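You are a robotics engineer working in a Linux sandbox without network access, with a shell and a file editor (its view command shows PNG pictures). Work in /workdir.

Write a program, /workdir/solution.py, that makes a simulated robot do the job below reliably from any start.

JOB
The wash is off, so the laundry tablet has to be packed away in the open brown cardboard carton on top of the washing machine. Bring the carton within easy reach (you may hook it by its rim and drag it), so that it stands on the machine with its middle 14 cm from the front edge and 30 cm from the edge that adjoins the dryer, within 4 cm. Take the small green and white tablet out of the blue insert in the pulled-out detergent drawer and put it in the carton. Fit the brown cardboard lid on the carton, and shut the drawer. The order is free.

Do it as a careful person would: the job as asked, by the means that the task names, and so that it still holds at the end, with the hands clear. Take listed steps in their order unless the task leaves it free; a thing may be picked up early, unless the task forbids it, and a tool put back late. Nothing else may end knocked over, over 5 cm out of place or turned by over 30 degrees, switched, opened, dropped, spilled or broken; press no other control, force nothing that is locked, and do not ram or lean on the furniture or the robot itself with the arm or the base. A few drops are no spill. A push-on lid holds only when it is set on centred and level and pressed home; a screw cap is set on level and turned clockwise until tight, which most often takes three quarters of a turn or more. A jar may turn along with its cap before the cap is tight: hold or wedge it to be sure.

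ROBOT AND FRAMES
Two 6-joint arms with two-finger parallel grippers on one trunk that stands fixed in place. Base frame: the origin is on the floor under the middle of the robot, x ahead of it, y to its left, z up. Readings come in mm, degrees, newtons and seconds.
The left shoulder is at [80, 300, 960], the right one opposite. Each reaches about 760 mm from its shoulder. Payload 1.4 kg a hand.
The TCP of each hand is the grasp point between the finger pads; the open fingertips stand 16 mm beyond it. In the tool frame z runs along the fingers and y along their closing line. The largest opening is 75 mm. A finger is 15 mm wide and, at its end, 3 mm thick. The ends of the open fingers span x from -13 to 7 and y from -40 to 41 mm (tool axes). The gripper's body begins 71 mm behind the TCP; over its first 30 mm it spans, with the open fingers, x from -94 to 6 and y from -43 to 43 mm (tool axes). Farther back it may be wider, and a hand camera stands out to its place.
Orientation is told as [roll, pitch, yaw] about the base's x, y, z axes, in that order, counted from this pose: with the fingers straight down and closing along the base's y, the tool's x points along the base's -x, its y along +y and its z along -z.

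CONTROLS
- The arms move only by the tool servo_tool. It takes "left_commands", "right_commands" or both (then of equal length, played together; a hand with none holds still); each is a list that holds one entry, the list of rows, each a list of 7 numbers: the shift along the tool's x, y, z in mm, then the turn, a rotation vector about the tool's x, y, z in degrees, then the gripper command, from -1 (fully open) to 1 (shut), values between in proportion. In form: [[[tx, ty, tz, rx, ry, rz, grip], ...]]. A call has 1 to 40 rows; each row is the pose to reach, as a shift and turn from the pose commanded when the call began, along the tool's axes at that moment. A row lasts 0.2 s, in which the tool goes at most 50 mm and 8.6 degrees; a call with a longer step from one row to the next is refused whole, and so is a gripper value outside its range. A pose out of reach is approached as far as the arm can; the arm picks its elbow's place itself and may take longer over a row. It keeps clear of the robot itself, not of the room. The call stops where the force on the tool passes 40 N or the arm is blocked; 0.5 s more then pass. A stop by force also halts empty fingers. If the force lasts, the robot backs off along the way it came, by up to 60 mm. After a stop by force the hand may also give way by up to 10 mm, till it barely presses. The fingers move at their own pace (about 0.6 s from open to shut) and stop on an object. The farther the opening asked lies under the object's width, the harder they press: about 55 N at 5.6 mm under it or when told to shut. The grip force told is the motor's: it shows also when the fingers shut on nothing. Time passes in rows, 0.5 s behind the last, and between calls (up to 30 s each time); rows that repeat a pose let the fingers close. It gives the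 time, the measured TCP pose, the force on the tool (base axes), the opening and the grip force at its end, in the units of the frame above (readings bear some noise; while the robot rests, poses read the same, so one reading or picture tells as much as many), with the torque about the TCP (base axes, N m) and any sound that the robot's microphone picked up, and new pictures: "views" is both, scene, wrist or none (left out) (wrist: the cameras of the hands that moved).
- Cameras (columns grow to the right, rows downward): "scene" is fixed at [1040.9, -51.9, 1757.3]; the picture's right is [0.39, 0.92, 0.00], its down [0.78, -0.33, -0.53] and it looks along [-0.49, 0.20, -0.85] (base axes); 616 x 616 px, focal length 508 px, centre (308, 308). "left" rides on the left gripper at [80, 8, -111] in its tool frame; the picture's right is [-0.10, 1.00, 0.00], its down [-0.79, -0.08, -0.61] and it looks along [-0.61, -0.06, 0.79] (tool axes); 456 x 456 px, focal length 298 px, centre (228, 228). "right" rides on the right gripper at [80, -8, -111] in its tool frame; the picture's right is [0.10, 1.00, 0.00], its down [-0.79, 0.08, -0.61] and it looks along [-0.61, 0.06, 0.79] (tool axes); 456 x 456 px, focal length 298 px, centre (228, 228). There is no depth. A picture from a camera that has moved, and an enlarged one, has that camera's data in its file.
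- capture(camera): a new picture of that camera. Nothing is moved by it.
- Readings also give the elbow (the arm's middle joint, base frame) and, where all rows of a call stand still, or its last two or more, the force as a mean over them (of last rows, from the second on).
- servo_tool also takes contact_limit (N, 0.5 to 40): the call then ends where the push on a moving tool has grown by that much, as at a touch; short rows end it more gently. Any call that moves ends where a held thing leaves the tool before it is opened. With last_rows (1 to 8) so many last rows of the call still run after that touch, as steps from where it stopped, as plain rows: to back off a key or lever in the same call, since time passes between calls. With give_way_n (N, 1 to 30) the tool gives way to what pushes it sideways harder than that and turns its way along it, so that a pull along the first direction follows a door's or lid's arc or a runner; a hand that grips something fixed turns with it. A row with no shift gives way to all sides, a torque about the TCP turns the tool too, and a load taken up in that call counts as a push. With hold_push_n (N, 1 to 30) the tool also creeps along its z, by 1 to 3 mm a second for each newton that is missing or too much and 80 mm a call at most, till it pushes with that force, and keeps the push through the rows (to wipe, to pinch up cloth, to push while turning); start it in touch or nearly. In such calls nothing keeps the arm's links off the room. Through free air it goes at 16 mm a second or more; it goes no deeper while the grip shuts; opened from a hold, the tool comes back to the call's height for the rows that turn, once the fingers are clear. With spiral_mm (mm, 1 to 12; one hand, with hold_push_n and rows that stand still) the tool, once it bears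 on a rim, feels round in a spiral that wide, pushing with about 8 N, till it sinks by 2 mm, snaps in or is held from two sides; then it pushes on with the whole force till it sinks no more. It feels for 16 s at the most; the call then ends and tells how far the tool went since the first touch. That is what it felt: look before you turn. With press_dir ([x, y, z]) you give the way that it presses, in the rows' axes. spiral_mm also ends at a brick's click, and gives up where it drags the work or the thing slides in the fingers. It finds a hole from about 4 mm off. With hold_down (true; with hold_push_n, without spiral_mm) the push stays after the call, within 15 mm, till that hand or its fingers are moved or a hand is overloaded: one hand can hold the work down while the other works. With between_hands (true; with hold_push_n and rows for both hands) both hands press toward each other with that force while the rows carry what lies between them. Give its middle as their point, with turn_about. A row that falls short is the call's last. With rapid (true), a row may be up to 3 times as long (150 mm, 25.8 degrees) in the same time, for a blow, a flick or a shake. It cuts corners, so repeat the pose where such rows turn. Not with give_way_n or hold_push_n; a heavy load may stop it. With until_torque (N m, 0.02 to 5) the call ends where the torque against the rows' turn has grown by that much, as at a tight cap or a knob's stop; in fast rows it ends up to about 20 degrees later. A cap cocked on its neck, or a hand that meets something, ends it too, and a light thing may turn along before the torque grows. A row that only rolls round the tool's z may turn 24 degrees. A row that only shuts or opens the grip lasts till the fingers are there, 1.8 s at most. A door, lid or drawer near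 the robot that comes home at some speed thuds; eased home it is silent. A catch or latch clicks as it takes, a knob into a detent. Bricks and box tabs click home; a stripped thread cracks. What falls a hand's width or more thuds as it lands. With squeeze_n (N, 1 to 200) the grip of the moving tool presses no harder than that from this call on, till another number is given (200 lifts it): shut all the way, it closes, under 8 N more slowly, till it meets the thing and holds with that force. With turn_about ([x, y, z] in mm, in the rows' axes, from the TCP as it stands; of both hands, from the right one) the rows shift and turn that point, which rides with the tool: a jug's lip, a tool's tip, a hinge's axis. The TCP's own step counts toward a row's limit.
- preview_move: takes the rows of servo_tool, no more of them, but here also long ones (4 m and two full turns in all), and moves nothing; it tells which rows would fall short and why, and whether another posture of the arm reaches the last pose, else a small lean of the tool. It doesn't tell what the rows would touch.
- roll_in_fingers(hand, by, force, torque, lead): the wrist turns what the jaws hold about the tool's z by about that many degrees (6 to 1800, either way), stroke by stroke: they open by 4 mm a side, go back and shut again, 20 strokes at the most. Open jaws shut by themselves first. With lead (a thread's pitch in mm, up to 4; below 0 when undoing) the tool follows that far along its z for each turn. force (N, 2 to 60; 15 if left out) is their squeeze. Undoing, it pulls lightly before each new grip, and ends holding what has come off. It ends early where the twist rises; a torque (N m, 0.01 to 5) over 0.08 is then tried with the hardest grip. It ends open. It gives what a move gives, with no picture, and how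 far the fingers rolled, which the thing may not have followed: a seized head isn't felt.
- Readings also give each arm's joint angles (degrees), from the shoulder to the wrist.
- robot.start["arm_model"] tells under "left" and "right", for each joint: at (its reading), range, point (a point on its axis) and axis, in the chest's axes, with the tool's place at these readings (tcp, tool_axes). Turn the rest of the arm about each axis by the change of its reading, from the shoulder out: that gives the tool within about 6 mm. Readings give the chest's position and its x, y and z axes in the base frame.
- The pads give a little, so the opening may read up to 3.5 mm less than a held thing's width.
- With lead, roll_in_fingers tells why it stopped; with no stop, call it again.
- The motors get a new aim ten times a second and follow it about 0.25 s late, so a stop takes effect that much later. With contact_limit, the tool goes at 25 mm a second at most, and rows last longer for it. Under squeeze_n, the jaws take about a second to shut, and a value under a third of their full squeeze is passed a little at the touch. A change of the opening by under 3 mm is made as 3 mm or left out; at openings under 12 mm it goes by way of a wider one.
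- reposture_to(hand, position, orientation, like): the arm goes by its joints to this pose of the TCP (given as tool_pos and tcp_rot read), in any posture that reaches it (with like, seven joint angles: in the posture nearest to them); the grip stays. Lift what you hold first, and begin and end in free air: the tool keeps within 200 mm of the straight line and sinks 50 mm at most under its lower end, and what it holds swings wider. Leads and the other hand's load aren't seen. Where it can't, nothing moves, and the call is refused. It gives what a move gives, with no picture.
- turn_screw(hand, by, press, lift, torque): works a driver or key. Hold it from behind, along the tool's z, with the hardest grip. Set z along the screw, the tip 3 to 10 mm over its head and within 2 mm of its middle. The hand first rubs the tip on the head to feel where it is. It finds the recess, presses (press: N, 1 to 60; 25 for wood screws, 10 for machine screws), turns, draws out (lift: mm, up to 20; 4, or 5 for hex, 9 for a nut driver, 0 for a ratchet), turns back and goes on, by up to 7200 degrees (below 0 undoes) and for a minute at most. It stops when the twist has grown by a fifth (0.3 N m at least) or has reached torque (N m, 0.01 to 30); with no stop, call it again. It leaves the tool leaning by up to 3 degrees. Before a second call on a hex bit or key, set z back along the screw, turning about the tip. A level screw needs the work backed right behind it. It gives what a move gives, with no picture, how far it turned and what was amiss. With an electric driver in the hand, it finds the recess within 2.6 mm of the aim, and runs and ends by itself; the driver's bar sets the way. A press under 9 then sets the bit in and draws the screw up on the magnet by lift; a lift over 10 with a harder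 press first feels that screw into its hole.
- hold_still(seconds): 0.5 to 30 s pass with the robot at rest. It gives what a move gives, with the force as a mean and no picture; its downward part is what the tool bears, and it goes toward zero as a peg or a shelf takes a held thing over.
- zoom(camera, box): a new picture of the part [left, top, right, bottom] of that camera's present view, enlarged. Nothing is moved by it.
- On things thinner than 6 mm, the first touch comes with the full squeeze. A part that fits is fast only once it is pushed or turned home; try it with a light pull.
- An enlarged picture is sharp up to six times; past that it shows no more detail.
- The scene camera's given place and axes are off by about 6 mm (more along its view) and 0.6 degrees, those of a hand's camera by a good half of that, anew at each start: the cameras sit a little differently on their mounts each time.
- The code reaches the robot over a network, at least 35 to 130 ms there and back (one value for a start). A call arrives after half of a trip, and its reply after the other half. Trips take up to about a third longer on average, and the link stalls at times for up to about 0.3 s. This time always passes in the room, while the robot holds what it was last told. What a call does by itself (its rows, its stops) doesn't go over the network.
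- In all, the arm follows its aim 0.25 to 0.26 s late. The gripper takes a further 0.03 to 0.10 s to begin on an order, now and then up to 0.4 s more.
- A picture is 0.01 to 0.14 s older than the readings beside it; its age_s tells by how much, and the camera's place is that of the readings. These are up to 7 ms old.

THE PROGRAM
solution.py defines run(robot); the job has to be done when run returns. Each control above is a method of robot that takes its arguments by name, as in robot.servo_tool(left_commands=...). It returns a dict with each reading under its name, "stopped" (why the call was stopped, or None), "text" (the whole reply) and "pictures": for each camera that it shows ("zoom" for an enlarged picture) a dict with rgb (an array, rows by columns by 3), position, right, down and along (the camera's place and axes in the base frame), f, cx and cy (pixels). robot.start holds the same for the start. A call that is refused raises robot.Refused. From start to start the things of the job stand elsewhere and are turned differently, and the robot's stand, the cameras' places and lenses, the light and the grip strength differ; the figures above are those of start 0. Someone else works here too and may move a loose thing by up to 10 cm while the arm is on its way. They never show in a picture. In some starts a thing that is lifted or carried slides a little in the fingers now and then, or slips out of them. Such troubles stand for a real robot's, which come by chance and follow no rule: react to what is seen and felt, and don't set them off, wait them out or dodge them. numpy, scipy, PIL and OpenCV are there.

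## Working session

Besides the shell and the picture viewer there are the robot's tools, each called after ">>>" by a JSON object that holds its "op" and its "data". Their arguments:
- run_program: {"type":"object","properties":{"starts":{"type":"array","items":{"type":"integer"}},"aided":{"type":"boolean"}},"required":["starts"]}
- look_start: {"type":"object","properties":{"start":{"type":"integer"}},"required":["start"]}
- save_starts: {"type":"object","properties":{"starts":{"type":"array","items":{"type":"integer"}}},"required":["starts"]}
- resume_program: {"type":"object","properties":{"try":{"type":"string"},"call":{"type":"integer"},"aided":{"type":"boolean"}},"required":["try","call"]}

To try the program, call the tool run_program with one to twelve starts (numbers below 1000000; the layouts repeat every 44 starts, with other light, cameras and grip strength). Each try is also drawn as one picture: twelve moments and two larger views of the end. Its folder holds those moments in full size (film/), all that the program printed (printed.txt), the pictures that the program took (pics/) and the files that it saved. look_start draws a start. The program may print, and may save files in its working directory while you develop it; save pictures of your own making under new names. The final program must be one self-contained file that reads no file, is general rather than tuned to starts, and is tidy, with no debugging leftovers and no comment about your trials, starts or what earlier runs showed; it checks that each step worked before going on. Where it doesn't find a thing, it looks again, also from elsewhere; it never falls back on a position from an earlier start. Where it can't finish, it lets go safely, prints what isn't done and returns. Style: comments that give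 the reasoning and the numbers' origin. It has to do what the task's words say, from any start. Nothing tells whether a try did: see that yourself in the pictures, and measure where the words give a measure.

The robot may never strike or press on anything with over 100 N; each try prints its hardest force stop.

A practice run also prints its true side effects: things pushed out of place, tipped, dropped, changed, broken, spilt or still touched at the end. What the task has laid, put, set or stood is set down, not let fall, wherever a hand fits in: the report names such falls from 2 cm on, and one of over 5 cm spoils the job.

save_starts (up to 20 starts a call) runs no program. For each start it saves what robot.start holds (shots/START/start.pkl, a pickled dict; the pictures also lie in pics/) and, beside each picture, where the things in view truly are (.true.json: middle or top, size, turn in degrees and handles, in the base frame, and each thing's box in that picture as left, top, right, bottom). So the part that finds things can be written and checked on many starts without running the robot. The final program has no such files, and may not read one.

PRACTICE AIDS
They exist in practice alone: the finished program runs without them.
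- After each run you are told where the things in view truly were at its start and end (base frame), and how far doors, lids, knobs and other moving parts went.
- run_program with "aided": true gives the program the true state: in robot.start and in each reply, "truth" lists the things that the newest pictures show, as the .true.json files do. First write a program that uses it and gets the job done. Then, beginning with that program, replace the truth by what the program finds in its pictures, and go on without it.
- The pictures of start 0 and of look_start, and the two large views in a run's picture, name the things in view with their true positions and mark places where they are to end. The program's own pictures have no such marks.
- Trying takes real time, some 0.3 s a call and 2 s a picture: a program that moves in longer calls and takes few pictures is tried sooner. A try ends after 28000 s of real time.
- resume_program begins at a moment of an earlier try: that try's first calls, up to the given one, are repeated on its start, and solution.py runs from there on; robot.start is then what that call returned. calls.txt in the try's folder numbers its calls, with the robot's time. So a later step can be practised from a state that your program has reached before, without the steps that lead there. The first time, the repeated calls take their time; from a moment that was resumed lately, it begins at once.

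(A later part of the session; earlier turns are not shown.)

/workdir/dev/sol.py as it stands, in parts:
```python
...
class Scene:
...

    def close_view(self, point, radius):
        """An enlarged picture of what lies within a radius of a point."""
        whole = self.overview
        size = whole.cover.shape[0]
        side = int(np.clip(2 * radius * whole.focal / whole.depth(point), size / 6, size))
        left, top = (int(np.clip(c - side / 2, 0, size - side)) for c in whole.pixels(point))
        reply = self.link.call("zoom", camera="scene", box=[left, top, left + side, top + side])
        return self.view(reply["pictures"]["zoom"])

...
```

```bash
cd /workdir && awk '$1>=19 && $1<=62' runs/014_start1/trace.txt | sed 's/tablet ([^)]*)//; s/glide.play//; s/close_view/cv/' | cut -c1-215
```

```text
19 put_lid_on.reach. r x3 t173.7 [551.3, 209.3, 1012.2] [-87.6, -1.3, 143.6] F[-0.5, -1.3, 0.7] gap 24.3 20.1   lid ([627.0, 207.0, 1003.0], -63.0, 2)
20 put_lid_on.reach.settle. r x1 t174.5 [550.8, 208.6, 1009.5] [-87.9, -1.1, 143.6] F[0.0, -0.1, 1.2] gap 24.3 19.0   lid ([627.0, 206.0, 1001.0], -63.0, 2)
21 put_lid_on.measure.cv 
22 put_lid_on.reach. r x3 t175.7 [550.6, 209.9, 988.9] [-89.3, 0.0, 141.6] F[0.7, 0.5, 1.3] gap 24.3 19.8   lid ([627.0, 205.0, 982.0], -65.0, 1)
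23 put_lid_on. r x5 t177.3 [550.1, 211.3, 968.5] [-89.6, 0.6, 141.3] F[-0.7, -0.6, 0.3] gap 24.3 19.5   lid ([627.0, 205.0, 963.0], -65.0, 1)
24 put_lid_on.grip.play r x1 t178.4 [550.2, 211.2, 970.2] [-89.9, 1.0, 141.4] F[-0.8, -0.3, 1.0] gap 75.0 0.1   lid ([625.0, 205.0, 954.0], -66.0, 11)
25 put_lid_on. r x9 t180.8 [506.9, 191.5, 945.9] [-89.1, 0.9, 141.6] F[3.6, 4.8, -2.3] gap 75.0 0.1   lid ([624.0, 205.0, 952.0], -66.0, 16)
26 stand_back.travel.play r x22 t185.8 [306.9, -299.7, 1015.2] [-0.4, -15.3, 0.7] F[3.1, 1.4, 2.3] gap 75.0 0.0  
27 survey.wide_view 
28 survey.measure_covered.cv 
29 nudge_lid.visit.grip.play r x1 t191.2 [305.6, -300.0, 1015.0] [0.0, -15.0, 0.2] F[2.5, -1.2, 1.5] gap 16.1 0.1  
30 nudge_lid.visit.travel.play r x21 t195.9 [510.1, 181.1, 928.5] [85.4, -0.3, -63.6] F[-2.5, -4.0, 2.3] gap 16.1 0.2  
31 nudge_lid.settle. r x1 t196.7 [510.3, 181.4, 927.1] [86.0, -0.1, -63.9] F[-2.9, -3.7, 1.7] gap 16.1 0.0  
32 nudge_lid.reach. r x4 t198.2 [536.1, 197.8, 929.6] [87.0, 0.3, -64.2] F[-7.6, -7.7, 3.4] gap 16.1 0.0  
33 nudge_lid.reach.settle. r x1 t198.9 [538.2, 196.4, 927.1] [86.4, 0.2, -63.5] F[-3.9, -3.2, 2.0] gap 16.1 0.0   lid ([625.0, 205.0, 952.0], -66.0, 16)
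34 nudge_lid.cv 
35 nudge_lid. r x7 t201.2 [581.5, 220.7, 929.6] [86.6, 0.4, -63.1] F[-8.2, -7.9, 2.5] gap 16.1 0.0   carton ([680.0, 220.0, 898.0], 114.0, 0) lid ([668.0, 223.0, 956.0], -72.0, 11)
36 nudge_lid.cv 
37 nudge_lid. r x2 t202.4 [588.7, 225.9, 929.2] [86.6, 0.4, -63.1] F[-10.6, -9.7, 3.7] gap 16.1 0.0   carton ([687.0, 223.0, 898.0], 112.0, 0) lid ([675.0, 227.0, 956.0], -74.0, 11)
38 nudge_lid.cv 
39 nudge_lid. r x2 t203.6 [596.1, 229.7, 928.9] [86.6, 0.4, -63.0] F[-10.3, -10.5, 3.1] gap 16.1 0.0   carton ([694.0, 225.0, 898.0], 110.0, 0) lid ([682.0, 229.0, 956.0], -75.0, 10)
40 nudge_lid.cv 
41 nudge_lid. r x2 t204.8 [606.8, 229.3, 926.4] [86.3, 0.3, -63.5] F[-12.2, -11.5, 3.7] gap 16.1 0.1   carton ([696.0, 226.0, 898.0], 110.0, 0) lid ([684.0, 230.0, 956.0], -76.0, 10)
42 nudge_lid.cv 
43 nudge_lid. r x2 t206.1 [612.0, 234.6, 927.7] [86.3, 0.3, -63.4] F[-7.5, -6.7, 1.5] gap 16.1 0.0   carton ([700.0, 228.0, 898.0], 108.0, 0) lid ([689.0, 232.0, 956.0], -77.0, 10)
44 nudge_lid.visit. r x3 t207.2 [585.1, 214.1, 911.1] [85.0, -0.2, -63.5] F[8.8, 8.3, -3.9] gap 16.1 0.1  
45 stand_back.travel.play r x28 t213.5 [303.0, -298.0, 1012.1] [-0.3, -14.3, 0.4] F[-1.0, 0.3, -1.2] gap 16.1 0.0  
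46 survey.wide_view 
47 survey.measure_covered.cv 
48 nudge_lid.visit.grip.play l x1 t217.9 [274.5, 300.1, 1090.8] [0.1, -35.4, -0.1] F[1.6, 0.0, 1.8] gap 16.6 0.2  
49 nudge_lid.visit.travel.play l x20 t222.6 [574.0, 231.4, 942.3] [86.1, -0.8, -72.4] F[1.2, -0.2, 0.9] gap 16.6 0.1  
50 nudge_lid.settle. l x1 t223.4 [571.1, 230.9, 936.7] [86.3, 0.1, -72.1] F[0.3, 0.2, 3.0] gap 16.6 0.0  
51 nudge_lid.reach. l x5 t224.9 [597.1, 239.0, 935.1] [86.3, 0.1, -72.2] F[-5.8, 1.6, 2.4] gap 16.6 0.1  
52 nudge_lid.reach.settle. l x1 t225.7 [601.1, 239.5, 935.7] [85.8, 0.3, -72.1] F[-6.6, 0.3, 1.4] gap 16.6 0.1   carton ([703.0, 228.0, 898.0], 108.0, 0) lid ([693.0, 233.0, 956.0], -77.0, 10)
53 nudge_lid.cv 
54 nudge_lid. l x2 t226.9 [608.9, 243.1, 936.7] [85.7, 0.2, -72.0] F[-5.3, 1.7, 3.2] gap 16.6 0.0   carton ([710.0, 230.0, 898.0], 106.0, 0) lid ([701.0, 235.0, 956.0], -79.0, 10)
55 nudge_lid.cv 
56 nudge_lid. l x2 t228.2 [616.7, 246.1, 937.5] [85.8, 0.1, -71.9] F[-6.2, 0.3, 3.0] gap 16.6 0.1   carton ([717.0, 231.0, 898.0], 104.0, 0) lid ([708.0, 236.0, 956.0], -80.0, 9)
57 nudge_lid.cv 
58 nudge_lid. l x2 t229.4 [624.4, 248.8, 937.5] [86.0, -0.1, -71.8] F[-4.3, 0.2, 1.8] gap 16.6 0.1   carton ([724.0, 233.0, 898.0], 102.0, 0) lid ([716.0, 238.0, 956.0], -82.0, 9)
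59 nudge_lid.cv 
60 nudge_lid. l x2 t230.6 [633.0, 250.8, 937.4] [86.0, -0.2, -71.9] F[-1.7, -1.0, 0.2] gap 16.6 0.1   carton ([732.0, 233.0, 898.0], 101.0, 0) lid ([724.0, 239.0, 956.0], -83.0, 9)
61 nudge_lid.cv 
62 nudge_lid. l x2 t231.8 [639.7, 252.8, 937.4] [86.0, -0.2, -71.9] F[-8.1, 1.1, 3.6] gap 16.6 0.0   carton ([737.0, 234.0, 898.0], 99.0, 0) lid ([730.0, 240.0, 956.0], -85.0, 9)
```

```bash
cd /workdir/dev && wc -l src/* && cat src/10_head.py src/20_arm.py
```

```text
wc: 'src/*': No such file or directory
```

```bash
cd /workdir/dev && cat src/30_vision.py src/40_motion.py
```

```text
cat: src/30_vision.py: No such file or directory
cat: src/40_motion.py: No such file or directory
```

```bash
cd /workdir/dev && cat src/50_scene.py
```

```text
cat: src/50_scene.py: No such file or directory
```

```bash
cd /workdir/dev && cat src/60_plan.py
```

```text
cat: src/60_plan.py: No such file or directory
```

```bash
cd /workdir/dev && cat src/70_job.py
```

```text
cat: src/70_job.py: No such file or directory
```

```bash
cd /workdir && ls . dev src; wc -l src/*; cat src/10_head.py src/20_arm.py
```

```text
.:
dev
pics
runs
shots
solution.py
src
start0

dev:
__pycache__
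a.png
b.png
build.py
ed.py
exp.py
fake.py
fit0.py
geo.py
geo2.py
geo3.py
kin.py
o1.txt
o2.txt
pics.py
plansim.py
rl.py
sheet.py
sheet0.png
sheet1.png
sheet2.png
sheet3.png
sol.py
t1.py
t2.py
t3.py
t4.py
t5.py
tab.py
tv.py
viz.py
wrap.py

src:
10_head.py
20_arm.py
30_vision.py
40_motion.py
50_scene.py
60_plan.py
70_job.py
  150 src/10_head.py
  126 src/20_arm.py
  336 src/30_vision.py
  159 src/40_motion.py
  315 src/50_scene.py
  315 src/60_plan.py
  384 src/70_job.py
 1785 total
"""Pack the laundry tablet away in the carton on the washing machine.

The scene camera finds the machine, the carton, the lid, the soap and the tablet by fitting
their outlines to the picture.  Every hand pose is then chosen by a search over a kinematic
and a collision model of the arms, so nothing depends on where the robot stands.

The lid is wider than the grip and lies closed side up.  It is therefore slid part way over an
edge of the machine and taken there between its top and the foot of its skirt.  It has only 2 mm
of play on the carton, less than the soft arms can keep to.  So it is laid on overhanging two
sides, whose skirts then hang low; as these are nudged in, the other two drop over the rim.

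Lengths are in mm and angles in degrees.  A pose is a 4 x 4 matrix; stacks of them are worked
on at once.
"""
import itertools
from collections import namedtuple
from contextlib import contextmanager

import cv2
import numpy as np
from scipy.ndimage import gaussian_filter1d
from scipy.spatial.transform import Rotation

# Outer sizes of the loose things; each thing's frame lies at its middle.
CARTON = np.array([192.0, 132.0, 96.0])
LID = np.array([200.0, 140.0, 25.0])
SOAP = np.array([80.0, 52.0, 28.0])
TABLET = np.array([40.0, 28.0, 18.0])
CARD = 2.0                                  # thickness of the cardboard

# The machine's frame lies on the floor under the middle of the pulled-out insert; x runs along
# the front toward the dryer and y toward the wall.  Figures are triangulated from pictures.
TOP = 850.0                                 # height of the machine's top
RIM = TOP + CARTON[2]
LEFT, RIGHT, FRONT, BACK = -103.0, 473.0, 85.0, 554.0
SHOULDER = 98.0                             # the front edge is rounded; the flat top begins here
WALL = 600.0
INSERT_FLOOR, INSERT_RIM, INSERT_HALF = 745.0, 791.0, 55.0
PANEL_FACE, PANEL_TOP, PANEL_HALF = -83.0, 819.0, 85.0      # the open drawer's front
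DRAWER_TRAVEL = 170.0
GOAL = np.array([RIGHT + 6 - 300, SHOULDER + 140])          # 6: that edge is rounded too
GOAL_TOLERANCE = 40.0

# The robot's own cross beam, and its camera pole and column (x, radius, from z, to z).
BEAM = np.array([[-80.0, -434.0, 793.0], [161.0, 434.0, 859.0]])
POSTS = ((-46.0, 26.0, 900.0, 1400.0), (0.0, 85.0, 300.0, 600.0))
HANDS = ("left", "right")


class Setback(Exception):
    """A step didn't work out; the job looks again and plans anew."""


class Unseen(Setback):
    """Something isn't to be seen; the arms make way for another look."""


# ---------------------------------------------------------------- poses

def shift(x=0.0, y=0.0, z=0.0):
    x, y, z = np.broadcast_arrays(x, y, z)
    pose = np.tile(np.eye(4), x.shape + (1, 1))
    pose[..., :3, 3] = np.stack([x, y, z], -1)
    return pose


def turn(axis, angle):
    angle = np.radians(angle)
    i, j = {"x": (1, 2), "y": (2, 0), "z": (0, 1)}[axis]
    pose = np.tile(np.eye(4), np.shape(angle) + (1, 1))
    pose[..., i, i] = pose[..., j, j] = np.cos(angle)
    pose[..., j, i] = np.sin(angle)
    pose[..., i, j] = -np.sin(angle)
    return pose


def moved(vector):
    return shift(*np.moveaxis(np.asarray(vector, float), -1, 0))


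def standing(x, y, z, yaw):
    return shift(x, y, z) @ turn("z", yaw)


def inverse(pose):
    back = np.swapaxes(pose, -1, -2).copy()
    back[..., 3, :3] = 0
    back[..., :3, 3] = -np.einsum("...ji,...j->...i", pose[..., :3, :3], pose[..., :3, 3])
    return back


def placed(pose, points):
    return np.asarray(points, float) @ np.swapaxes(pose[..., :3, :3], -1, -2) + pose[..., None, :3, 3]


def nudged(pose, step):
    """The pose shifted by step[:3] and turned about its own origin by step[3:], in base axes."""
    out = pose.copy()
    out[:3, :3] = Rotation.from_rotvec(step[3:], degrees=True).as_matrix() @ pose[:3, :3]
    out[:3, 3] += step[:3]
    return out


def step_between(a, b):
    spin = Rotation.from_matrix(b[:3, :3] @ a[:3, :3].T).as_rotvec(degrees=True)
    return np.concatenate([b[:3, 3] - a[:3, 3], spin])


def yaw_of(pose):
    return np.degrees(np.arctan2(pose[..., 1, 0], pose[..., 0, 0]))


def tilt_of(pose):
    return np.degrees(np.arccos(np.clip(pose[..., 2, 2], -1, 1)))


def wrapped(angle, period=360.0):
    return (angle + period / 2) % period - period / 2


def norm(vectors):
    return np.linalg.norm(vectors, axis=-1)


def combinations(*axes):
    return [grid.ravel() for grid in np.meshgrid(*axes, indexing="ij")]


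def corners(size):
    return np.array(list(itertools.product((-0.5, 0.5), repeat=3))) * size


DOWN = np.diag([-1.0, 1.0, -1.0, 1.0])      # the tool's axes at roll, pitch, yaw = 0


def pointing(heading, dip, roll=0.0):
    """Tool axes with the fingers along a heading, dipped below the level and rolled about z."""
    return turn("z", heading) @ turn("y", np.subtract(dip, 90)) @ DOWN @ turn("z", roll)


SEAT = shift(z=(CARTON[2] - LID[2]) / 2 + CARD)             # the seated lid in the carton's frame
SKIRT = LID[2] - CARD


def askew(x, y):
    """The lid off its seat, in the carton's frame: low where it overhangs, and on the rim opposite."""
    ways = np.sign([x, y])
    slope = np.degrees(np.arctan(ways * SKIRT / (CARTON[:2] - np.abs([x, y]))))
    corner = np.append(ways * CARTON[:2] / 2, LID[2] / 2 - CARD)
    return SEAT @ moved(corner) @ turn("y", slope[0]) @ turn("x", -slope[1]) @ moved(-corner) @ shift(x, y)
# ---------------------------------------------------------------- the arm's model

# Link lengths and offsets, read off robot.start["arm_model"].
UPPER_ARM, FOREARM, FOREARM_BEND, WRIST_LINK = 264.0, 252.2, 13.8, 74.2
HAND_LENGTH, FINGER_OFFSET, SHOULDER_OFFSET = 166.0, 44.6, 20.0
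TIP = 16.0                                  # the fingertips stand this far beyond the TCP
WIDEST = 75.0
HAND_CAMERA = shift(80, 0, -111) @ turn("y", -38) @ turn("z", 90)       # in the tool's frame
# Joints as used here: swing, shoulder, elbow, wrist pitch, wrist yaw, roll; left-turning for
# both arms.  The elbow stays bent and the wrist yaw short of its singular ends.
JOINT_LOW = np.array([-140.0, -80.0, 32.0, -88.0, -76.0, -118.0])
JOINT_HIGH = np.array([140.0, 118.0, 170.0, 88.0, 76.0, 118.0])


def arm_base(hand):
    return np.array([60.0, 300.0 if hand == "left" else -300.0, 960.0])


def bearing(hand, point):
    away = point - arm_base(hand)
    return np.degrees(np.arctan2(away[..., 1], away[..., 0]))


def arm_frames(hand, joints):
    """Frames at the elbow, the wrist's pitch axis, its yaw axis and the TCP."""
    swing, shoulder, elbow, pitch, yaw, roll = np.moveaxis(joints, -1, 0)
    at_elbow = (moved(arm_base(hand)) @ turn("z", swing) @ shift(SHOULDER_OFFSET)
                @ turn("y", shoulder) @ shift(z=UPPER_ARM))
    at_pitch = at_elbow @ turn("y", elbow - FOREARM_BEND) @ shift(z=FOREARM)
    at_yaw = at_pitch @ turn("y", pitch + FOREARM_BEND) @ shift(z=WRIST_LINK)
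    tool = at_yaw @ turn("x", -yaw) @ turn("z", roll) @ shift(FINGER_OFFSET, 0, HAND_LENGTH)
    return at_elbow, at_pitch, at_yaw, tool


def arm_joints(hand, tool):
    """The joints for a tool pose (elbow up); a pose out of reach gives a straight elbow."""
    wrist = placed(tool, [[-FINGER_OFFSET, 0, -HAND_LENGTH]])[..., 0, :] - arm_base(hand)
    swing = np.degrees(np.arctan2(wrist[..., 1], wrist[..., 0]))
    local = turn("z", -swing) @ tool
    yaw = np.degrees(np.arcsin(np.clip(local[..., 1, 2], -1, 1)))
    slope = np.arctan2(local[..., 0, 2], local[..., 2, 2]) % (2 * np.pi)
    out = norm(wrist[..., :2]) - SHOULDER_OFFSET - WRIST_LINK * np.sin(slope)
    up = wrist[..., 2] - WRIST_LINK * np.cos(slope)
    bend = np.arccos(np.clip((out ** 2 + up ** 2 - UPPER_ARM ** 2 - FOREARM ** 2)
                             / (2 * UPPER_ARM * FOREARM), -1, 1))
    shoulder = np.degrees(np.arctan2(out, up) - np.arctan2(FOREARM * np.sin(bend),
                                                           UPPER_ARM + FOREARM * np.cos(bend)))
    elbow, slope = np.degrees(bend) + FOREARM_BEND, np.degrees(slope)
    roll = yaw_of(turn("x", yaw) @ turn("y", -slope) @ local)
    return np.stack([swing, shoulder, elbow, slope - shoulder - elbow, yaw, roll], -1)


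def joint_slack(joints):
    return np.minimum(joints - JOINT_LOW, JOINT_HIGH - joints).min(-1)


# The hand as balls (x, y, z, radius) in the tool's frame, sized from enlarged pictures.  A finger
# is a flat plate inside and a wedge outside; its y counts from the inner face.
FINGER_BALLS = np.array([[-1, 2, 13, 3], [-3, 4, 4, 5], [0, 6, -8, 6], [-11, 5, -8, 6],
                         [-2, 8, -22, 8], [-19, 6, -22, 7], [-4, 10, -36, 10], [-30, 7, -37, 9],
                         [-5, 13, -52, 12], [-30, 10, -52, 11], [-55, 8, -53, 10], [-82, 7, -56, 10]], float)
BODY_BALLS = np.array([[x, y, -78, 17] for x in (-10, -44, -78) for y in (-27, 27)]
                      + [[-45, 0, z, 32] for z in (-105, -140, -175)]
                      + [[10, 0, -122, 10], [35, 0, -122, 10], [58, 0, -122, 10], [84, 0, -122, 19]], float)
FINGERS = range(2 * len(FINGER_BALLS))      # where these lie among an arm's balls
FINGER_ENDS = [i + k * len(FINGER_BALLS) for k in (0, 1) for i in range(6)]


def hand_balls(gap):
    finger = FINGER_BALLS + [0, gap / 2, 0, 0]
    return np.vstack([finger, finger * [1, -1, 1, 1], BODY_BALLS])


def arm_balls(hand, joints, gap):
    """Centres and radii of the balls that fill the hand and the arm."""
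    at_elbow, at_pitch, at_yaw, tool = arm_frames(hand, joints)
    parts = [(tool, hand_balls(gap)),
             (at_yaw, np.array([[-62, 0, -5, 44.0]])),
             (at_pitch, np.array([[0, 0, 0, 46], [0, 0, -65, 36], [0, 0, -125, 38], [0, 0, -185, 42.0]])),
             (at_elbow, np.array([[0, 0, 0, 58], [0, 0, -70, 40], [0, 0, -140, 38.0]]))]
    return (np.concatenate([placed(frame, balls[:, :3]) for frame, balls in parts], -2),
            np.concatenate([balls[:, 3] for _, balls in parts]))


# ---------------------------------------------------------------- obstacles

def block(low, high, frame=np.eye(4)):
    """An obstacle: the pose of a box's middle and its size."""
    low, high = np.array(low, float), np.array(high, float)
    return frame @ moved((low + high) / 2), high - low


def hollow(pose, size, wall):
    """The four walls and the floor of an open box."""
    x, y, z = size / 2
    return [block(low, high, pose) for low, high in (
        ((-x, -y, -z), (wall - x, y, z)), ((x - wall, -y, -z), (x, y, z)),
        ((-x, -y, -z), (x, wall - y, z)), ((-x, y - wall, -z), (x, y, z)),
        ((-x, -y, -z), (x, y, wall - z)))]


def distance_to(blocks, points):
    """Distance of points (..., n, 3) from the nearest block, negative inside."""
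    flat = np.ascontiguousarray(np.insert(np.float32(points).reshape(-1, 3), 3, 1, 1).T)
    nearest = np.full(flat.shape[1], np.inf, np.float32)
    for pose, size in blocks:
        over = np.abs(np.float32(inverse(pose)[:3]) @ flat) - np.float32(size[:, None] / 2)
        distance = np.sqrt((np.maximum(over, 0) ** 2).sum(0)) + np.minimum(over.max(0), 0)
        nearest = np.minimum(nearest, distance)
    return nearest.reshape(points.shape[:-1])


def hand_room(tools, blocks, gap, skip=()):
    """The least distance of the hand alone from the blocks."""
    balls = np.delete(hand_balls(gap), list(skip), 0)
    return (distance_to(blocks, placed(tools, balls[:, :3])) - balls[:, 3]).min(-1)


def footprint_gap(pose_a, size_a, pose_b, size_b):
    """The widest gap along any side's normal between two upright boxes, negative if they overlap."""
    gaps = []
    for one, size, other, other_size in ((pose_a, size_a, pose_b, size_b), (pose_b, size_b, pose_a, size_a)):
        seen = inverse(one) @ other
        reach = np.abs(seen[..., :2, :3]) @ (other_size / 2)
        gaps.append((np.abs(seen[..., :2, 3]) - reach - size[:2] / 2).max(-1))
    return np.maximum(*gaps)
```

```bash
cd /workdir && cat src/30_vision.py src/40_motion.py
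```

```text
# ---------------------------------------------------------------- pictures

# What an edge looks like, as weights on the step from outside to inside in tan, in blue and in
# brightness, and on a step of either sign in brightness and in tan.  A weight is the inverse of
# a clear step's slope, in shares of white per pixel.
TAN_EDGE = (35, -8, 0, 0, 0)
BLUE_EDGE = (0, 25, 0, 0, 0)
BRIGHT_EDGE = (0, 0, 25, 0, 0)
ANY_EDGE = (0, 0, 0, 25, 20)


class View:
    """A picture with its camera, and its colours as measures that vanish on white and grey."""

    def __init__(self, picture, camera_error=np.zeros(6), white=None):
        told = np.eye(4)
        told[:3] = np.transpose([picture[key] for key in ("right", "down", "along", "position")])
        self.camera = nudged(told, camera_error)
        self.focal, self.centre = picture["f"], np.array([picture["cx"], picture["cy"]]) - 0.5
        rgb = picture["rgb"].astype(np.float32)
        if white is None:                   # the brightest quarter is mostly the white machines
            total = rgb.sum(2)
            white = np.median(rgb[total >= np.percentile(total, 75)], 0)
        self.white = white
        red, green, blue = np.moveaxis(rgb / np.float32(white), -1, 0)
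        self.bright = (red + green + blue) / 3
        self.tan = (green - blue) - 0.4 * (red - green)     # the red term drops the wooden floor
        self.blue = blue - red
        self.green = np.minimum(green - red, 2.5 * (green - blue) + 0.6 * (green - red))
        self.lime = (green - blue) - 2.5 * (red - green)
        self.cover = np.full(red.shape, 1e6, np.float32)    # depth of whatever hides the things

    def cardboard(self, strict):
        """From +1 where a pixel is tan to -1 where it isn't; 0 where the arms hide it.

        Cardboard has 0.1 to 0.2 of tan for its brightness, the floor and wall under 0.06.
        Brightly lit sides are washed out, but stay warmer than the machine's top; with strict
        under 1 paler ones count too.
        """
        tan, blue, bright = (cv2.GaussianBlur(image, (0, 0), 1.0) for image in (self.tan, self.blue, self.bright))
        vote = np.maximum((tan / (bright + 0.15) - 0.075) / 0.03,
                          np.minimum((-blue / strict - 0.085) / 0.03, (bright - 0.82) / 0.05))
        return np.clip(vote, -1, 1) * (self.cover > 1e5)

    @property
    def eye(self):
        return self.camera[:3, 3]

    def depth(self, points):
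        return (points - self.eye) @ self.camera[:3, 2]

    def pixels(self, points, camera=None):
        camera = self.camera if camera is None else camera
        seen = (points - camera[:3, 3]) @ camera[:3, :3]
        return self.centre + self.focal * seen[..., :2] / np.maximum(seen[..., 2:], 1)

    def on_level(self, pixels, height):
        rays = np.insert((pixels - self.centre) / self.focal, 2, 1, -1) @ self.camera[:3, :3].T
        return self.eye + rays * (height - self.eye[2]) / rays[..., 2:]

    def hide_balls(self, centres, radii):
        depths, pixels = self.depth(centres), self.pixels(centres)
        for i in np.argsort(-depths):
            if depths[i] > 100:             # 6 mm more for the error of the arm's readings
                disc = np.zeros(self.cover.shape, np.uint8)
                cv2.circle(disc, pixels[i].astype(int), int((radii[i] + 6) * self.focal / depths[i]), 1, -1)
                self.cover[(disc > 0) & (self.cover > depths[i])] = depths[i]

    def outline(self, pose, size):
        """A mask of the pixels that a box covers."""
        mask = np.zeros(self.cover.shape, np.uint8)
        hull = cv2.convexHull(np.round(self.pixels(placed(pose, corners(size)))).astype(np.int32))
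        return cv2.fillConvexPoly(mask, hull, 1) > 0

    def shows(self, points):
        return sample(self.cover, self.pixels(points), cv2.INTER_NEAREST) > self.depth(points)


def sample(image, pixels, how=cv2.INTER_LINEAR):
    """The image at (..., 2) pixels; NaN outside."""
    spots = np.float32(pixels).reshape(-1, 2)
    rows = np.resize(spots, (len(spots) // 512 + 1, 512, 2))
    values = cv2.remap(image, rows, None, how, borderMode=cv2.BORDER_CONSTANT, borderValue=np.nan)
    return values.ravel()[:len(spots)].reshape(pixels.shape[:-1])


def blobs(mask):
    """The pixels of each patch of a mask, the largest first."""
    count, labels, stats, _ = cv2.connectedComponentsWithStats(np.uint8(mask))
    order = 1 + np.argsort(-stats[1:count, cv2.CC_STAT_AREA])
    return [np.argwhere(labels == label)[:, ::-1].astype(float) for label in order[:5]]


def pieces(start, end, length=30.0):
    """An edge cut into short pieces (n, 2, 3), leaving out its very ends."""
    start, end = np.array(start, float), np.array(end, float)
    count = max(1, round(norm(end - start) / length))
    points = start + (end - start) * np.linspace(0.06, 0.94, count + 1)[:, None]
    return np.stack([points[:-1], points[1:]], 1)


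def box_edges(size):
    """The pieces of a box's edges, with the normals of the faces to their left and right."""
    ends, faces, unit = [], [], np.eye(3)
    for axis, a, b in itertools.product(range(3), (-1, 1), (-1, 1)):
        first, second = a * unit[(axis + 1) % 3], b * unit[(axis + 2) % 3]
        middle, half = (first + second) * size / 2, np.cross(second, first) * size / 2
        cut = pieces(middle - half, middle + half)
        ends.append(cut)
        faces += [(first, second)] * len(cut)
    return np.concatenate(ends), np.array(faces)


def box_sight(eye, poses, size):
    """A box's edge pieces in the base frame, and for each: +1 or -1 on the outline (the side on
    which the box lies in the picture), else 0; and whether it is a crease between two seen faces."""
    ends, faces = box_edges(size)
    sight = placed(inverse(poses), [eye]) - ends[:, 0]
    seen = np.einsum("...ni,nki->...nk", sight, faces) > 0
    world = placed(poses, ends.reshape(-1, 3)).reshape(poses.shape[:-2] + ends.shape)
    return world, seen[..., 0] * 1 - seen[..., 1] * 1, seen.all(-1)


def edge_normals(ends):
    along = ends[..., 1, :] - ends[..., 0, :]
    return np.stack([-along[..., 1], along[..., 0]], -1) / (norm(along)[..., None] + 1e-9)


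def edge_strength(view, ends, looks, offsets):
    """For each piece (pixel ends), how well the picture shows its kind of edge at each offset."""
    along = ends[:, :1] + (ends[:, 1:] - ends[:, :1]) * np.linspace(0, 1, 9)[:, None]
    spots = along[:, :, None] + edge_normals(ends)[:, None, None] * offsets[:, None]
    tan, blue, bright = (np.nan_to_num(2 * gaussian_filter1d(sample(image, spots).mean(1), 1.8, order=1))
                         for image in (view.tan, view.blue, view.bright))
    steps = np.stack([tan, blue, bright, np.abs(bright), np.abs(tan)], -1)
    return np.maximum(np.einsum("nok,nk->no", steps, looks), 0)


def fit_edges(view, project, looks, spread):
    """Finds the parameters that lay a model's edge pieces on the picture's edges.

    project gives the pieces' pixel ends for some parameters, and spread is how far from zero
    each parameter may well be.  Random draws find the right valley and ever narrower weighted
    least squares its bottom.  Gives the parameters and how well each piece is borne out (0 to 1).
    """
    spread = np.asarray(spread, float)
    unit, best = np.eye(len(spread)), np.zeros(len(spread))
    draws = np.random.default_rng(0).normal(size=(3000, len(spread))) * np.linspace(0, 1.3, 3000)[:, None]
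    for coarse in (True, False, False):
        ends = project(best * spread)
        normals = edge_normals(ends)
        slopes = np.stack([100 * ((project((best + 0.01 * e) * spread) - ends).mean(1) * normals).sum(1)
                           for e in unit], 1)
        reach = np.clip(2.5 * norm(slopes).max(), 5, 70) if coarse else 5
        offsets = np.arange(-reach - 3, reach + 3, 0.5)
        strength = edge_strength(view, ends, looks, offsets)
        before, after = np.roll(strength, 1, 1), np.roll(strength, -1, 1)
        peak = (strength >= before) & (strength > after) & (strength > 0.25) & (np.abs(offsets) < reach + 1)
        place = offsets + peak * 0.25 * (before - after) / np.minimum(before + after - 2 * strength, -1e-9)
        worth = peak * strength / (0.6 + strength)
        keep = np.argsort(-worth, 1)[:, :6]
        place, worth = np.take_along_axis(place, keep, 1), np.take_along_axis(worth, keep, 1)

        def pull(steps, width):
            miss = place - (steps @ slopes.T)[..., None]
            return worth * np.exp(-0.5 * (miss / width) ** 2)

        def merit(steps, width):
            return pull(steps, width).max(-1).sum(-1) - 0.5 * ((best + steps) ** 2).sum(-1)

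        widest = max(reach / 8, 1.5)
        steps = draws[np.argsort(-merit(draws, widest))[:25]] if coarse else 0 * draws[:1]
        for width in np.geomspace(widest, 0.9, 12 if coarse else 4):
            weights = pull(steps, width)
            total = weights.sum(-1)
            aim = (weights * place).sum(-1) / (total + 1e-9)
            trust = total / (total + 0.2) / (0.6 * width) ** 2
            steps = np.linalg.solve(np.einsum("sn,ni,nj->sij", trust, slopes, slopes) + unit,
                                    ((trust * aim) @ slopes - best)[..., None])[..., 0]
        step = steps[np.argmax(merit(steps, 1.2))]
        support = pull(step, 1.5).max(-1)
        best = best + step
    return best * spread, np.minimum(support / 0.45, 1)


def fit_box(view, pose, size, spread, others=(), behind=()):
    """Fits a cardboard box.  Others may hide it; what is behind it only spoils the contrast.

    Gives the pose, the share of the edges in sight that bear it out, and the share in sight.
    """
    ends, side, crease = box_sight(view.eye, pose, size)
    middles = view.pixels(ends.mean(1))

    def over(boxes):
        mask = np.zeros(view.cover.shape, np.float32)
        for box in boxes:
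            mask[view.outline(*box)] = 1
        return sample(cv2.dilate(mask, np.ones((7, 7))), middles) > 0

    looks = np.where(((side == 0) | over(behind))[:, None], ANY_EDGE, side[:, None] * np.array(TAN_EDGE))
    level = np.abs((ends[:, 1] - ends[:, 0]) @ pose[:3, 2]) < 1
    wanted = (side != 0) | (crease & level)
    used = wanted & view.shows(ends).all(1) & ~over(others)
    if used.sum() < 6:
        return pose, 0.0, 0.0
    local = placed(inverse(pose), ends[used])
    step, support = fit_edges(view, lambda x: view.pixels(placed(nudged(pose, x), local)), looks[used], spread)
    return nudged(pose, step), support.mean(), used.sum() / wanted.sum()


def search_box(view, machine, size, others=(), strict=1.0):
    """The likeliest poses of an upright tan box anywhere on the machine's top, the best first."""
    vote = view.cardboard(strict)
    for box in others:
        vote[view.outline(*box)] = 0
    x, y = combinations(np.arange(LEFT - 10, RIGHT + 60, 10.0), np.arange(FRONT, BACK + 20, 10.0))
    spots = placed(machine, np.stack([x, y, 0 * x + TOP + size[2] / 2], -1))
    spots = spots[sample(vote, view.pixels(spots)) >= 0]
    if not len(spots):
        return []
    index, yaw = combinations(np.arange(len(spots)), np.arange(0, 180, 7.5))
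    poses = standing(*spots[index].T, yaw)
    body = np.stack(combinations(*[np.linspace(-0.42, 0.42, n) for n in (5, 4, 2)]), -1) * size
    score = np.nan_to_num(sample(vote, view.pixels(placed(poses, body)))).mean(-1)
    keep = np.argsort(-score)[:2500]
    poses, score = poses[keep], score[keep]
    ends, side, _ = box_sight(view.eye, poses, size)
    ends = view.pixels(ends)
    inward = edge_normals(ends) * side[..., None] * 7 * view.focal / view.depth(poses[0, :3, 3])
    inside, outside = (np.nan_to_num(sample(vote, ends.mean(-2) + sign * inward)) for sign in (1, -1))
    score = score + ((inside - outside) * (side != 0)).sum(-1) / (side != 0).sum(-1)
    found = []
    for pose in poses[np.argsort(-score)[:200]]:
        if all(norm(pose[:3, 3] - other[:3, 3]) > 25 or abs(wrapped(yaw_of(pose) - yaw_of(other), 180)) > 20
               for other in found):
            found.append(pose)
    return found[:4]


def machine_edges(eye):
    """Edge pieces of the machine and the open drawer, and their looks, for an eye in its frame.

    Seen from above, each edge has its bright or blue side to the right.
    """
    h = INSERT_HALF
    lines = [((LEFT, BACK, 849), (RIGHT, BACK, 849), BRIGHT_EDGE),
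             ((RIGHT, 118, 848), (LEFT, 118, 848), BRIGHT_EDGE),        # the groove behind the fascia
             ((LEFT, 113, 846), (RIGHT, 113, 846), BRIGHT_EDGE),
             ((RIGHT, BACK, 846), (RIGHT, 120, 846), BRIGHT_EDGE),
             ((486, 120, 848), (486, 520, 848), BRIGHT_EDGE),           # the dryer's edge
             ((-PANEL_HALF, -71, 818), (PANEL_HALF, -71, 818), BRIGHT_EDGE)]
    if eye[0] > LEFT:
        lines.append(((LEFT, 120, 850), (LEFT, BACK, 850), BRIGHT_EDGE))
    ring = [(-h, -h), (-h, h), (h, h), (h, -h)]
    for a, b in zip(ring, ring[1:] + ring[:1]):
        out = np.add(a, b) / (2 * h)
        if out @ eye[:2] < h:               # the rim is the insert's outline on its far sides
            lines.append(((*(0.85 * np.array(a) + 0.15 * h * out), INSERT_RIM),
                          (*(0.85 * np.array(b) + 0.15 * h * out), INSERT_RIM), BLUE_EDGE))
    cuts = [pieces(a, b, 35) for a, b, _ in lines]
    return np.concatenate(cuts), np.array([line[2] for line, cut in zip(lines, cuts) for _ in cut], float)


def robot_edges(eye):
    """The outline of the robot's beam and posts, which are darker than the room."""
    ends, side, _ = box_sight(eye, *block(*BEAM))
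    cuts = [np.where(side[:, None, None] > 0, ends, ends[:, ::-1])[side != 0]]
    for x, radius, low, high in POSTS:
        across = np.cross([x, 0, 0] - eye, [0, 0, 1])
        across *= radius / norm(across)
        cuts += [pieces([x, 0, low] - across, [x, 0, high] - across),
                 pieces([x, 0, high] + across, [x, 0, low] + across)]
    ends = np.concatenate(cuts)
    return ends, np.tile(-np.array(BRIGHT_EDGE), (len(ends), 1))


def find_machine(view):
    """The machine's pose: the blue insert gives its place, and its edges the way it faces."""
    smooth = cv2.GaussianBlur(view.blue, (0, 0), 1.5)
    best, best_score = None, 0.35
    for patch in blobs(cv2.morphologyEx(np.uint8(smooth > 0.09), cv2.MORPH_CLOSE, np.ones((9, 9))))[:3]:
        spot = view.on_level(patch.mean(0), (INSERT_FLOOR + INSERT_RIM) / 2)
        if len(patch) < (50 * view.focal / view.depth(spot)) ** 2:
            continue
        poses = standing(spot[0], spot[1], 0, np.arange(0, 360, 5.0))
        x, y = combinations(np.linspace(LEFT + 20, RIGHT - 20, 12), np.linspace(FRONT + 10, BACK - 20, 10))
        level = sample(view.bright, view.pixels(placed(poses, np.stack([x, y, 0 * x + TOP], -1))))
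        whiteness = np.nan_to_num(np.clip((level - 0.72) / 0.15, -1, 1)).mean(-1)
        for pose in poses[np.argsort(-whiteness)[:12]]:
            ends, looks = machine_edges(placed(inverse(pose), [view.eye])[0])
            used = view.shows(placed(pose, ends)).all(1)
            if used.sum() < 20:
                continue
            step, support = fit_edges(view, lambda s: view.pixels(placed(nudged(pose, s), ends[used])),
                                      looks[used], [12, 12, 5, 0.4, 0.4, 3])
            if support.mean() > best_score:
                best, best_score = nudged(pose, step * [1, 1, 0, 0, 0, 1]), support.mean()
    return best


def calibrate(view, machine, boxes):
    """The camera's error and the machine's pose, from one fit to all straight edges in sight.

    The machine's top and the boxes on it fix the camera's height and lean; the robot's own frame
    ties it to the base frame.
    """
    frames = [np.eye(4), machine] + [pose for pose, _ in boxes]
    parts = [robot_edges(view.eye), machine_edges(placed(inverse(machine), [view.eye])[0])]
    for pose, size in boxes:
        ends, side, _ = box_sight(view.eye, pose, size)
        parts.append((placed(inverse(pose), ends[side != 0]), side[side != 0, None] * np.array(TAN_EDGE)))
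    used = [view.shows(placed(frame, ends)).all(1) for frame, (ends, _) in zip(frames, parts)]

    def frame_at(values, i):
        x, y, yaw = values[3 + 3 * i:6 + 3 * i] if i else (0, 0, 0)
        return nudged(frames[i], np.array([x, y, 0, 0, 0, yaw]))

    def project(values):
        points = [placed(frame_at(values, i), parts[i][0][used[i]]) for i in range(len(frames))]
        return view.pixels(np.concatenate(points), nudged(view.camera, values[:6]))

    looks = np.concatenate([part[1][keep] for part, keep in zip(parts, used)])
    # The things were found with the camera as told, so they line up as they are, and only the
    # robot may be far off.  The search therefore starts from joint shifts of camera and things.
    mix = np.eye(3 + 3 * len(frames))
    for i in range(1, len(frames)):
        lever = frames[i][:3, 3] - view.eye
        mix[3 + 3 * i:5 + 3 * i, :2] = np.eye(2)
        mix[3 + 3 * i:6 + 3 * i, 5] = np.radians(-lever[1]), np.radians(lever[0]), 1
        drop = view.eye[2] - TOP
        mix[3 + 3 * i:5 + 3 * i, 2] = lever[:2] / drop
        mix[3 + 3 * i, 4], mix[4 + 3 * i, 3] = -np.radians(drop), np.radians(drop)
    spread = [5, 5, 5, 0.4, 0.4, 0.4] + [4, 4, 0.6] * (len(frames) - 1)
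    values, _ = fit_edges(view, lambda v: project(mix @ v), looks, spread)
    values = mix @ values
    return values[:6], frame_at(values, 1)
# ---------------------------------------------------------------- moving

def tight(margin, roomy):
    """The cost of a margin: 0 from roomy on, 10 at none, infinite below."""
    return np.where(margin >= 0, 10 * np.maximum(1 - margin / roomy, 0) ** 2, np.inf)


class Link:
    """The robot, and its latest readings."""

    def __init__(self, robot):
        self.robot, self.readings = robot, robot.start

    def call(self, name, **arguments):
        try:
            reply = getattr(self.robot, name)(**arguments)
        except self.robot.Refused as refusal:
            raise Setback(f"{name} was refused: {refusal}")
        if "left_tool_pos" in reply:
            self.readings = reply
        return reply


class Arm:
    """One arm.  Rows count from the commanded pose, which isn't read back, so it is kept here."""

    def __init__(self, link, hand):
        self.link, self.hand = link, hand
        self.aim, self.gap = self.pose, min(self.opening, WIDEST)
        self.load = np.zeros((0, 4))        # balls in the tool's frame that fill what is carried
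        self.trail = []                     # all poses commanded, to find the way back

    @property
    def pose(self):
        roll, pitch, yaw = self.link.readings[self.hand + "_tcp_rot"]
        return (moved(self.link.readings[self.hand + "_tool_pos"])
                @ turn("z", yaw) @ turn("y", pitch) @ turn("x", roll) @ DOWN)

    @property
    def opening(self):
        return self.link.readings[self.hand + "_finger_gap"]

    @property
    def force(self):
        return np.array(self.link.readings[self.hand + "_wrist_force"])

    def balls(self):
        return arm_balls(self.hand, arm_joints(self.hand, self.pose), self.opening)

    def play(self, poses, **options):
        """Runs through the poses, one a row, and gives the last reply."""
        for first in range(0, len(poses), 40):
            part = np.array(poses[first:first + 40])
            steps = inverse(self.aim) @ part
            rows = np.column_stack([steps[:, :3, 3], Rotation.from_matrix(steps[:, :3, :3]).as_rotvec(degrees=True),
                                    np.full(len(part), 1 - 2 * self.gap / WIDEST)])
            reply = self.link.call("servo_tool", **{self.hand + "_commands": [rows.tolist()]}, **options)
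            self.aim = part[-1]
            if reply["stopped"]:
                self.aim = self.pose
                raise Setback(reply["stopped"])
            self.trail += list(part)
            if "out of reach" in reply["text"] and norm(self.aim[:3, 3] - self.pose[:3, 3]) > 15:
                self.aim = self.pose
        return reply

    def glide(self, *goals, pace=10.0):
        """Goes straight from pose to pose, by pace mm a row at most."""
        poses = [self.aim]
        for goal in goals:
            start, step = poses[-1], step_between(poses[-1], goal)
            count = int(max(norm(step[:3]) / pace, norm(step[3:]) / min(pace / 4, 7))) + 1
            poses += [nudged(start, step * (i + 1) / count) for i in range(count)]
        return self.play(poses[1:])

    def offset(self, goal):
        """The command for a goal near by: it keeps the present lead of the command over the tool."""
        return nudged(goal, step_between(self.pose, self.aim))

    def settle(self, goal, within=2.5):
        """Takes out what the soft joints left over; far out and loaded they sag by up to 25 mm."""
        for _ in range(3):
            miss = step_between(self.pose, goal)
            if norm(miss[:3]) < within and norm(miss[3:]) < within / 2:
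                return
            aim = nudged(self.aim, 0.85 * miss)
            lead = aim[:3, 3] - goal[:3, 3]
            self.glide(moved(lead * (32 / max(norm(lead), 32) - 1)) @ aim)
        if norm(goal[:3, 3] - self.pose[:3, 3]) > 13:
            raise Setback("something holds the hand back")

    def reach(self, *goals):
        """Goes slowly through poses near by and settles on the last."""
        self.glide(*(self.offset(goal) for goal in goals), pace=8)
        self.settle(goals[-1])

    def grip(self, gap, **options):
        self.gap = gap
        return self.play([self.aim], **options)

    def clearance(self, joints, blocks, gap=None, skip=()):
        """The least distance of the arm, and of its load, from the blocks."""
        centres, radii = arm_balls(self.hand, joints, self.gap if gap is None else gap)
        radii[list(skip)] = -1000
        if len(self.load):
            centres = np.concatenate([centres, placed(arm_frames(self.hand, joints)[3], self.load[:, :3])], -2)
            radii = np.concatenate([radii, self.load[:, 3]])
        return (distance_to(blocks, centres) - radii).min(-1)

    def rate(self, paths, blocks, gap, spare, slack=0.0, skip=()):
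        """A cost for each path (..., poses, 4, 4): 0 if it is roomy, infinite if it can't be run.

        It needs spare mm to all blocks and slack degrees to all joint limits.
        """
        joints = arm_joints(self.hand, paths)
        free = joint_slack(joints).min(-1) - slack
        able = (free > 0) & (np.abs(np.diff(joints, axis=-2)).max((-2, -1), initial=0) < 70)
        cost = np.where(able, tight(free, 20), np.inf)
        if blocks and able.any():
            cost[able] += tight(self.clearance(joints[able], blocks, gap, skip).min(-1) - spare, 15)
        return cost

    def routes(self, start, goal):
        """Ways from joints to joints, the likeliest first: direct, over the top, then at random."""
        lift = np.array([0, -1.0, 0, 0, 0, 0])
        for a, b in sorted(itertools.product((0, 5, 10, 18, 30, 45), repeat=2), key=sum):
            yield np.array([start, start + a * lift, goal + b * lift, goal])
        rng = np.random.default_rng(0)
        for width in np.linspace(5, 35, 400):
            yield np.array([start, *(end + width * (lift + 0.7 * rng.normal(size=6)) for end in (start, goal)), goal])

    def travel(self, goal, blocks, pace=36.0):
        """Goes to a pose through free air, with 18 mm to spare except near the two ends."""
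        ends = arm_joints(self.hand, np.array([self.aim, goal]))
        spare = self.clearance(ends, blocks)
        low, high = np.minimum(JOINT_LOW, ends.min(0)), np.maximum(JOINT_HIGH, ends.max(0))
        for route in self.routes(*ends):
            route = np.clip(route, low, high)
            joints = np.concatenate([np.linspace(a, b, int(np.abs(b - a).max() / 1.5) + 2)
                                     for a, b in zip(route, route[1:])])
            poses = arm_frames(self.hand, joints)[3]
            way = np.cumsum(np.append(0, norm(np.diff(poses[:, :3, 3], axis=0))))
            needed = np.minimum(18, np.minimum(spare[0] + 0.15 * way, spare[1] + 0.15 * (way[-1] - way)) - 3)
            if (self.clearance(joints, blocks) >= needed).all():
                break
        else:
            raise Setback(f"the {self.hand} arm has no clear way")
        rows = []
        for a, b in zip(route, route[1:]):
            count = 1
            while np.abs(b - a).max() > 1e-6:
                leg = arm_frames(self.hand, np.linspace(a, b, count + 1))[3]
                steps = np.array([step_between(p, q) for p, q in zip(leg, leg[1:])])
                if norm(steps[:, :3]).max() < pace and norm(steps[:, 3:]).max() < pace / 4.5:
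                    rows += [*leg[1:], leg[-1]]             # the repeated row keeps the corner
                    break
                count += 1
        if rows:
            self.play(rows)
```

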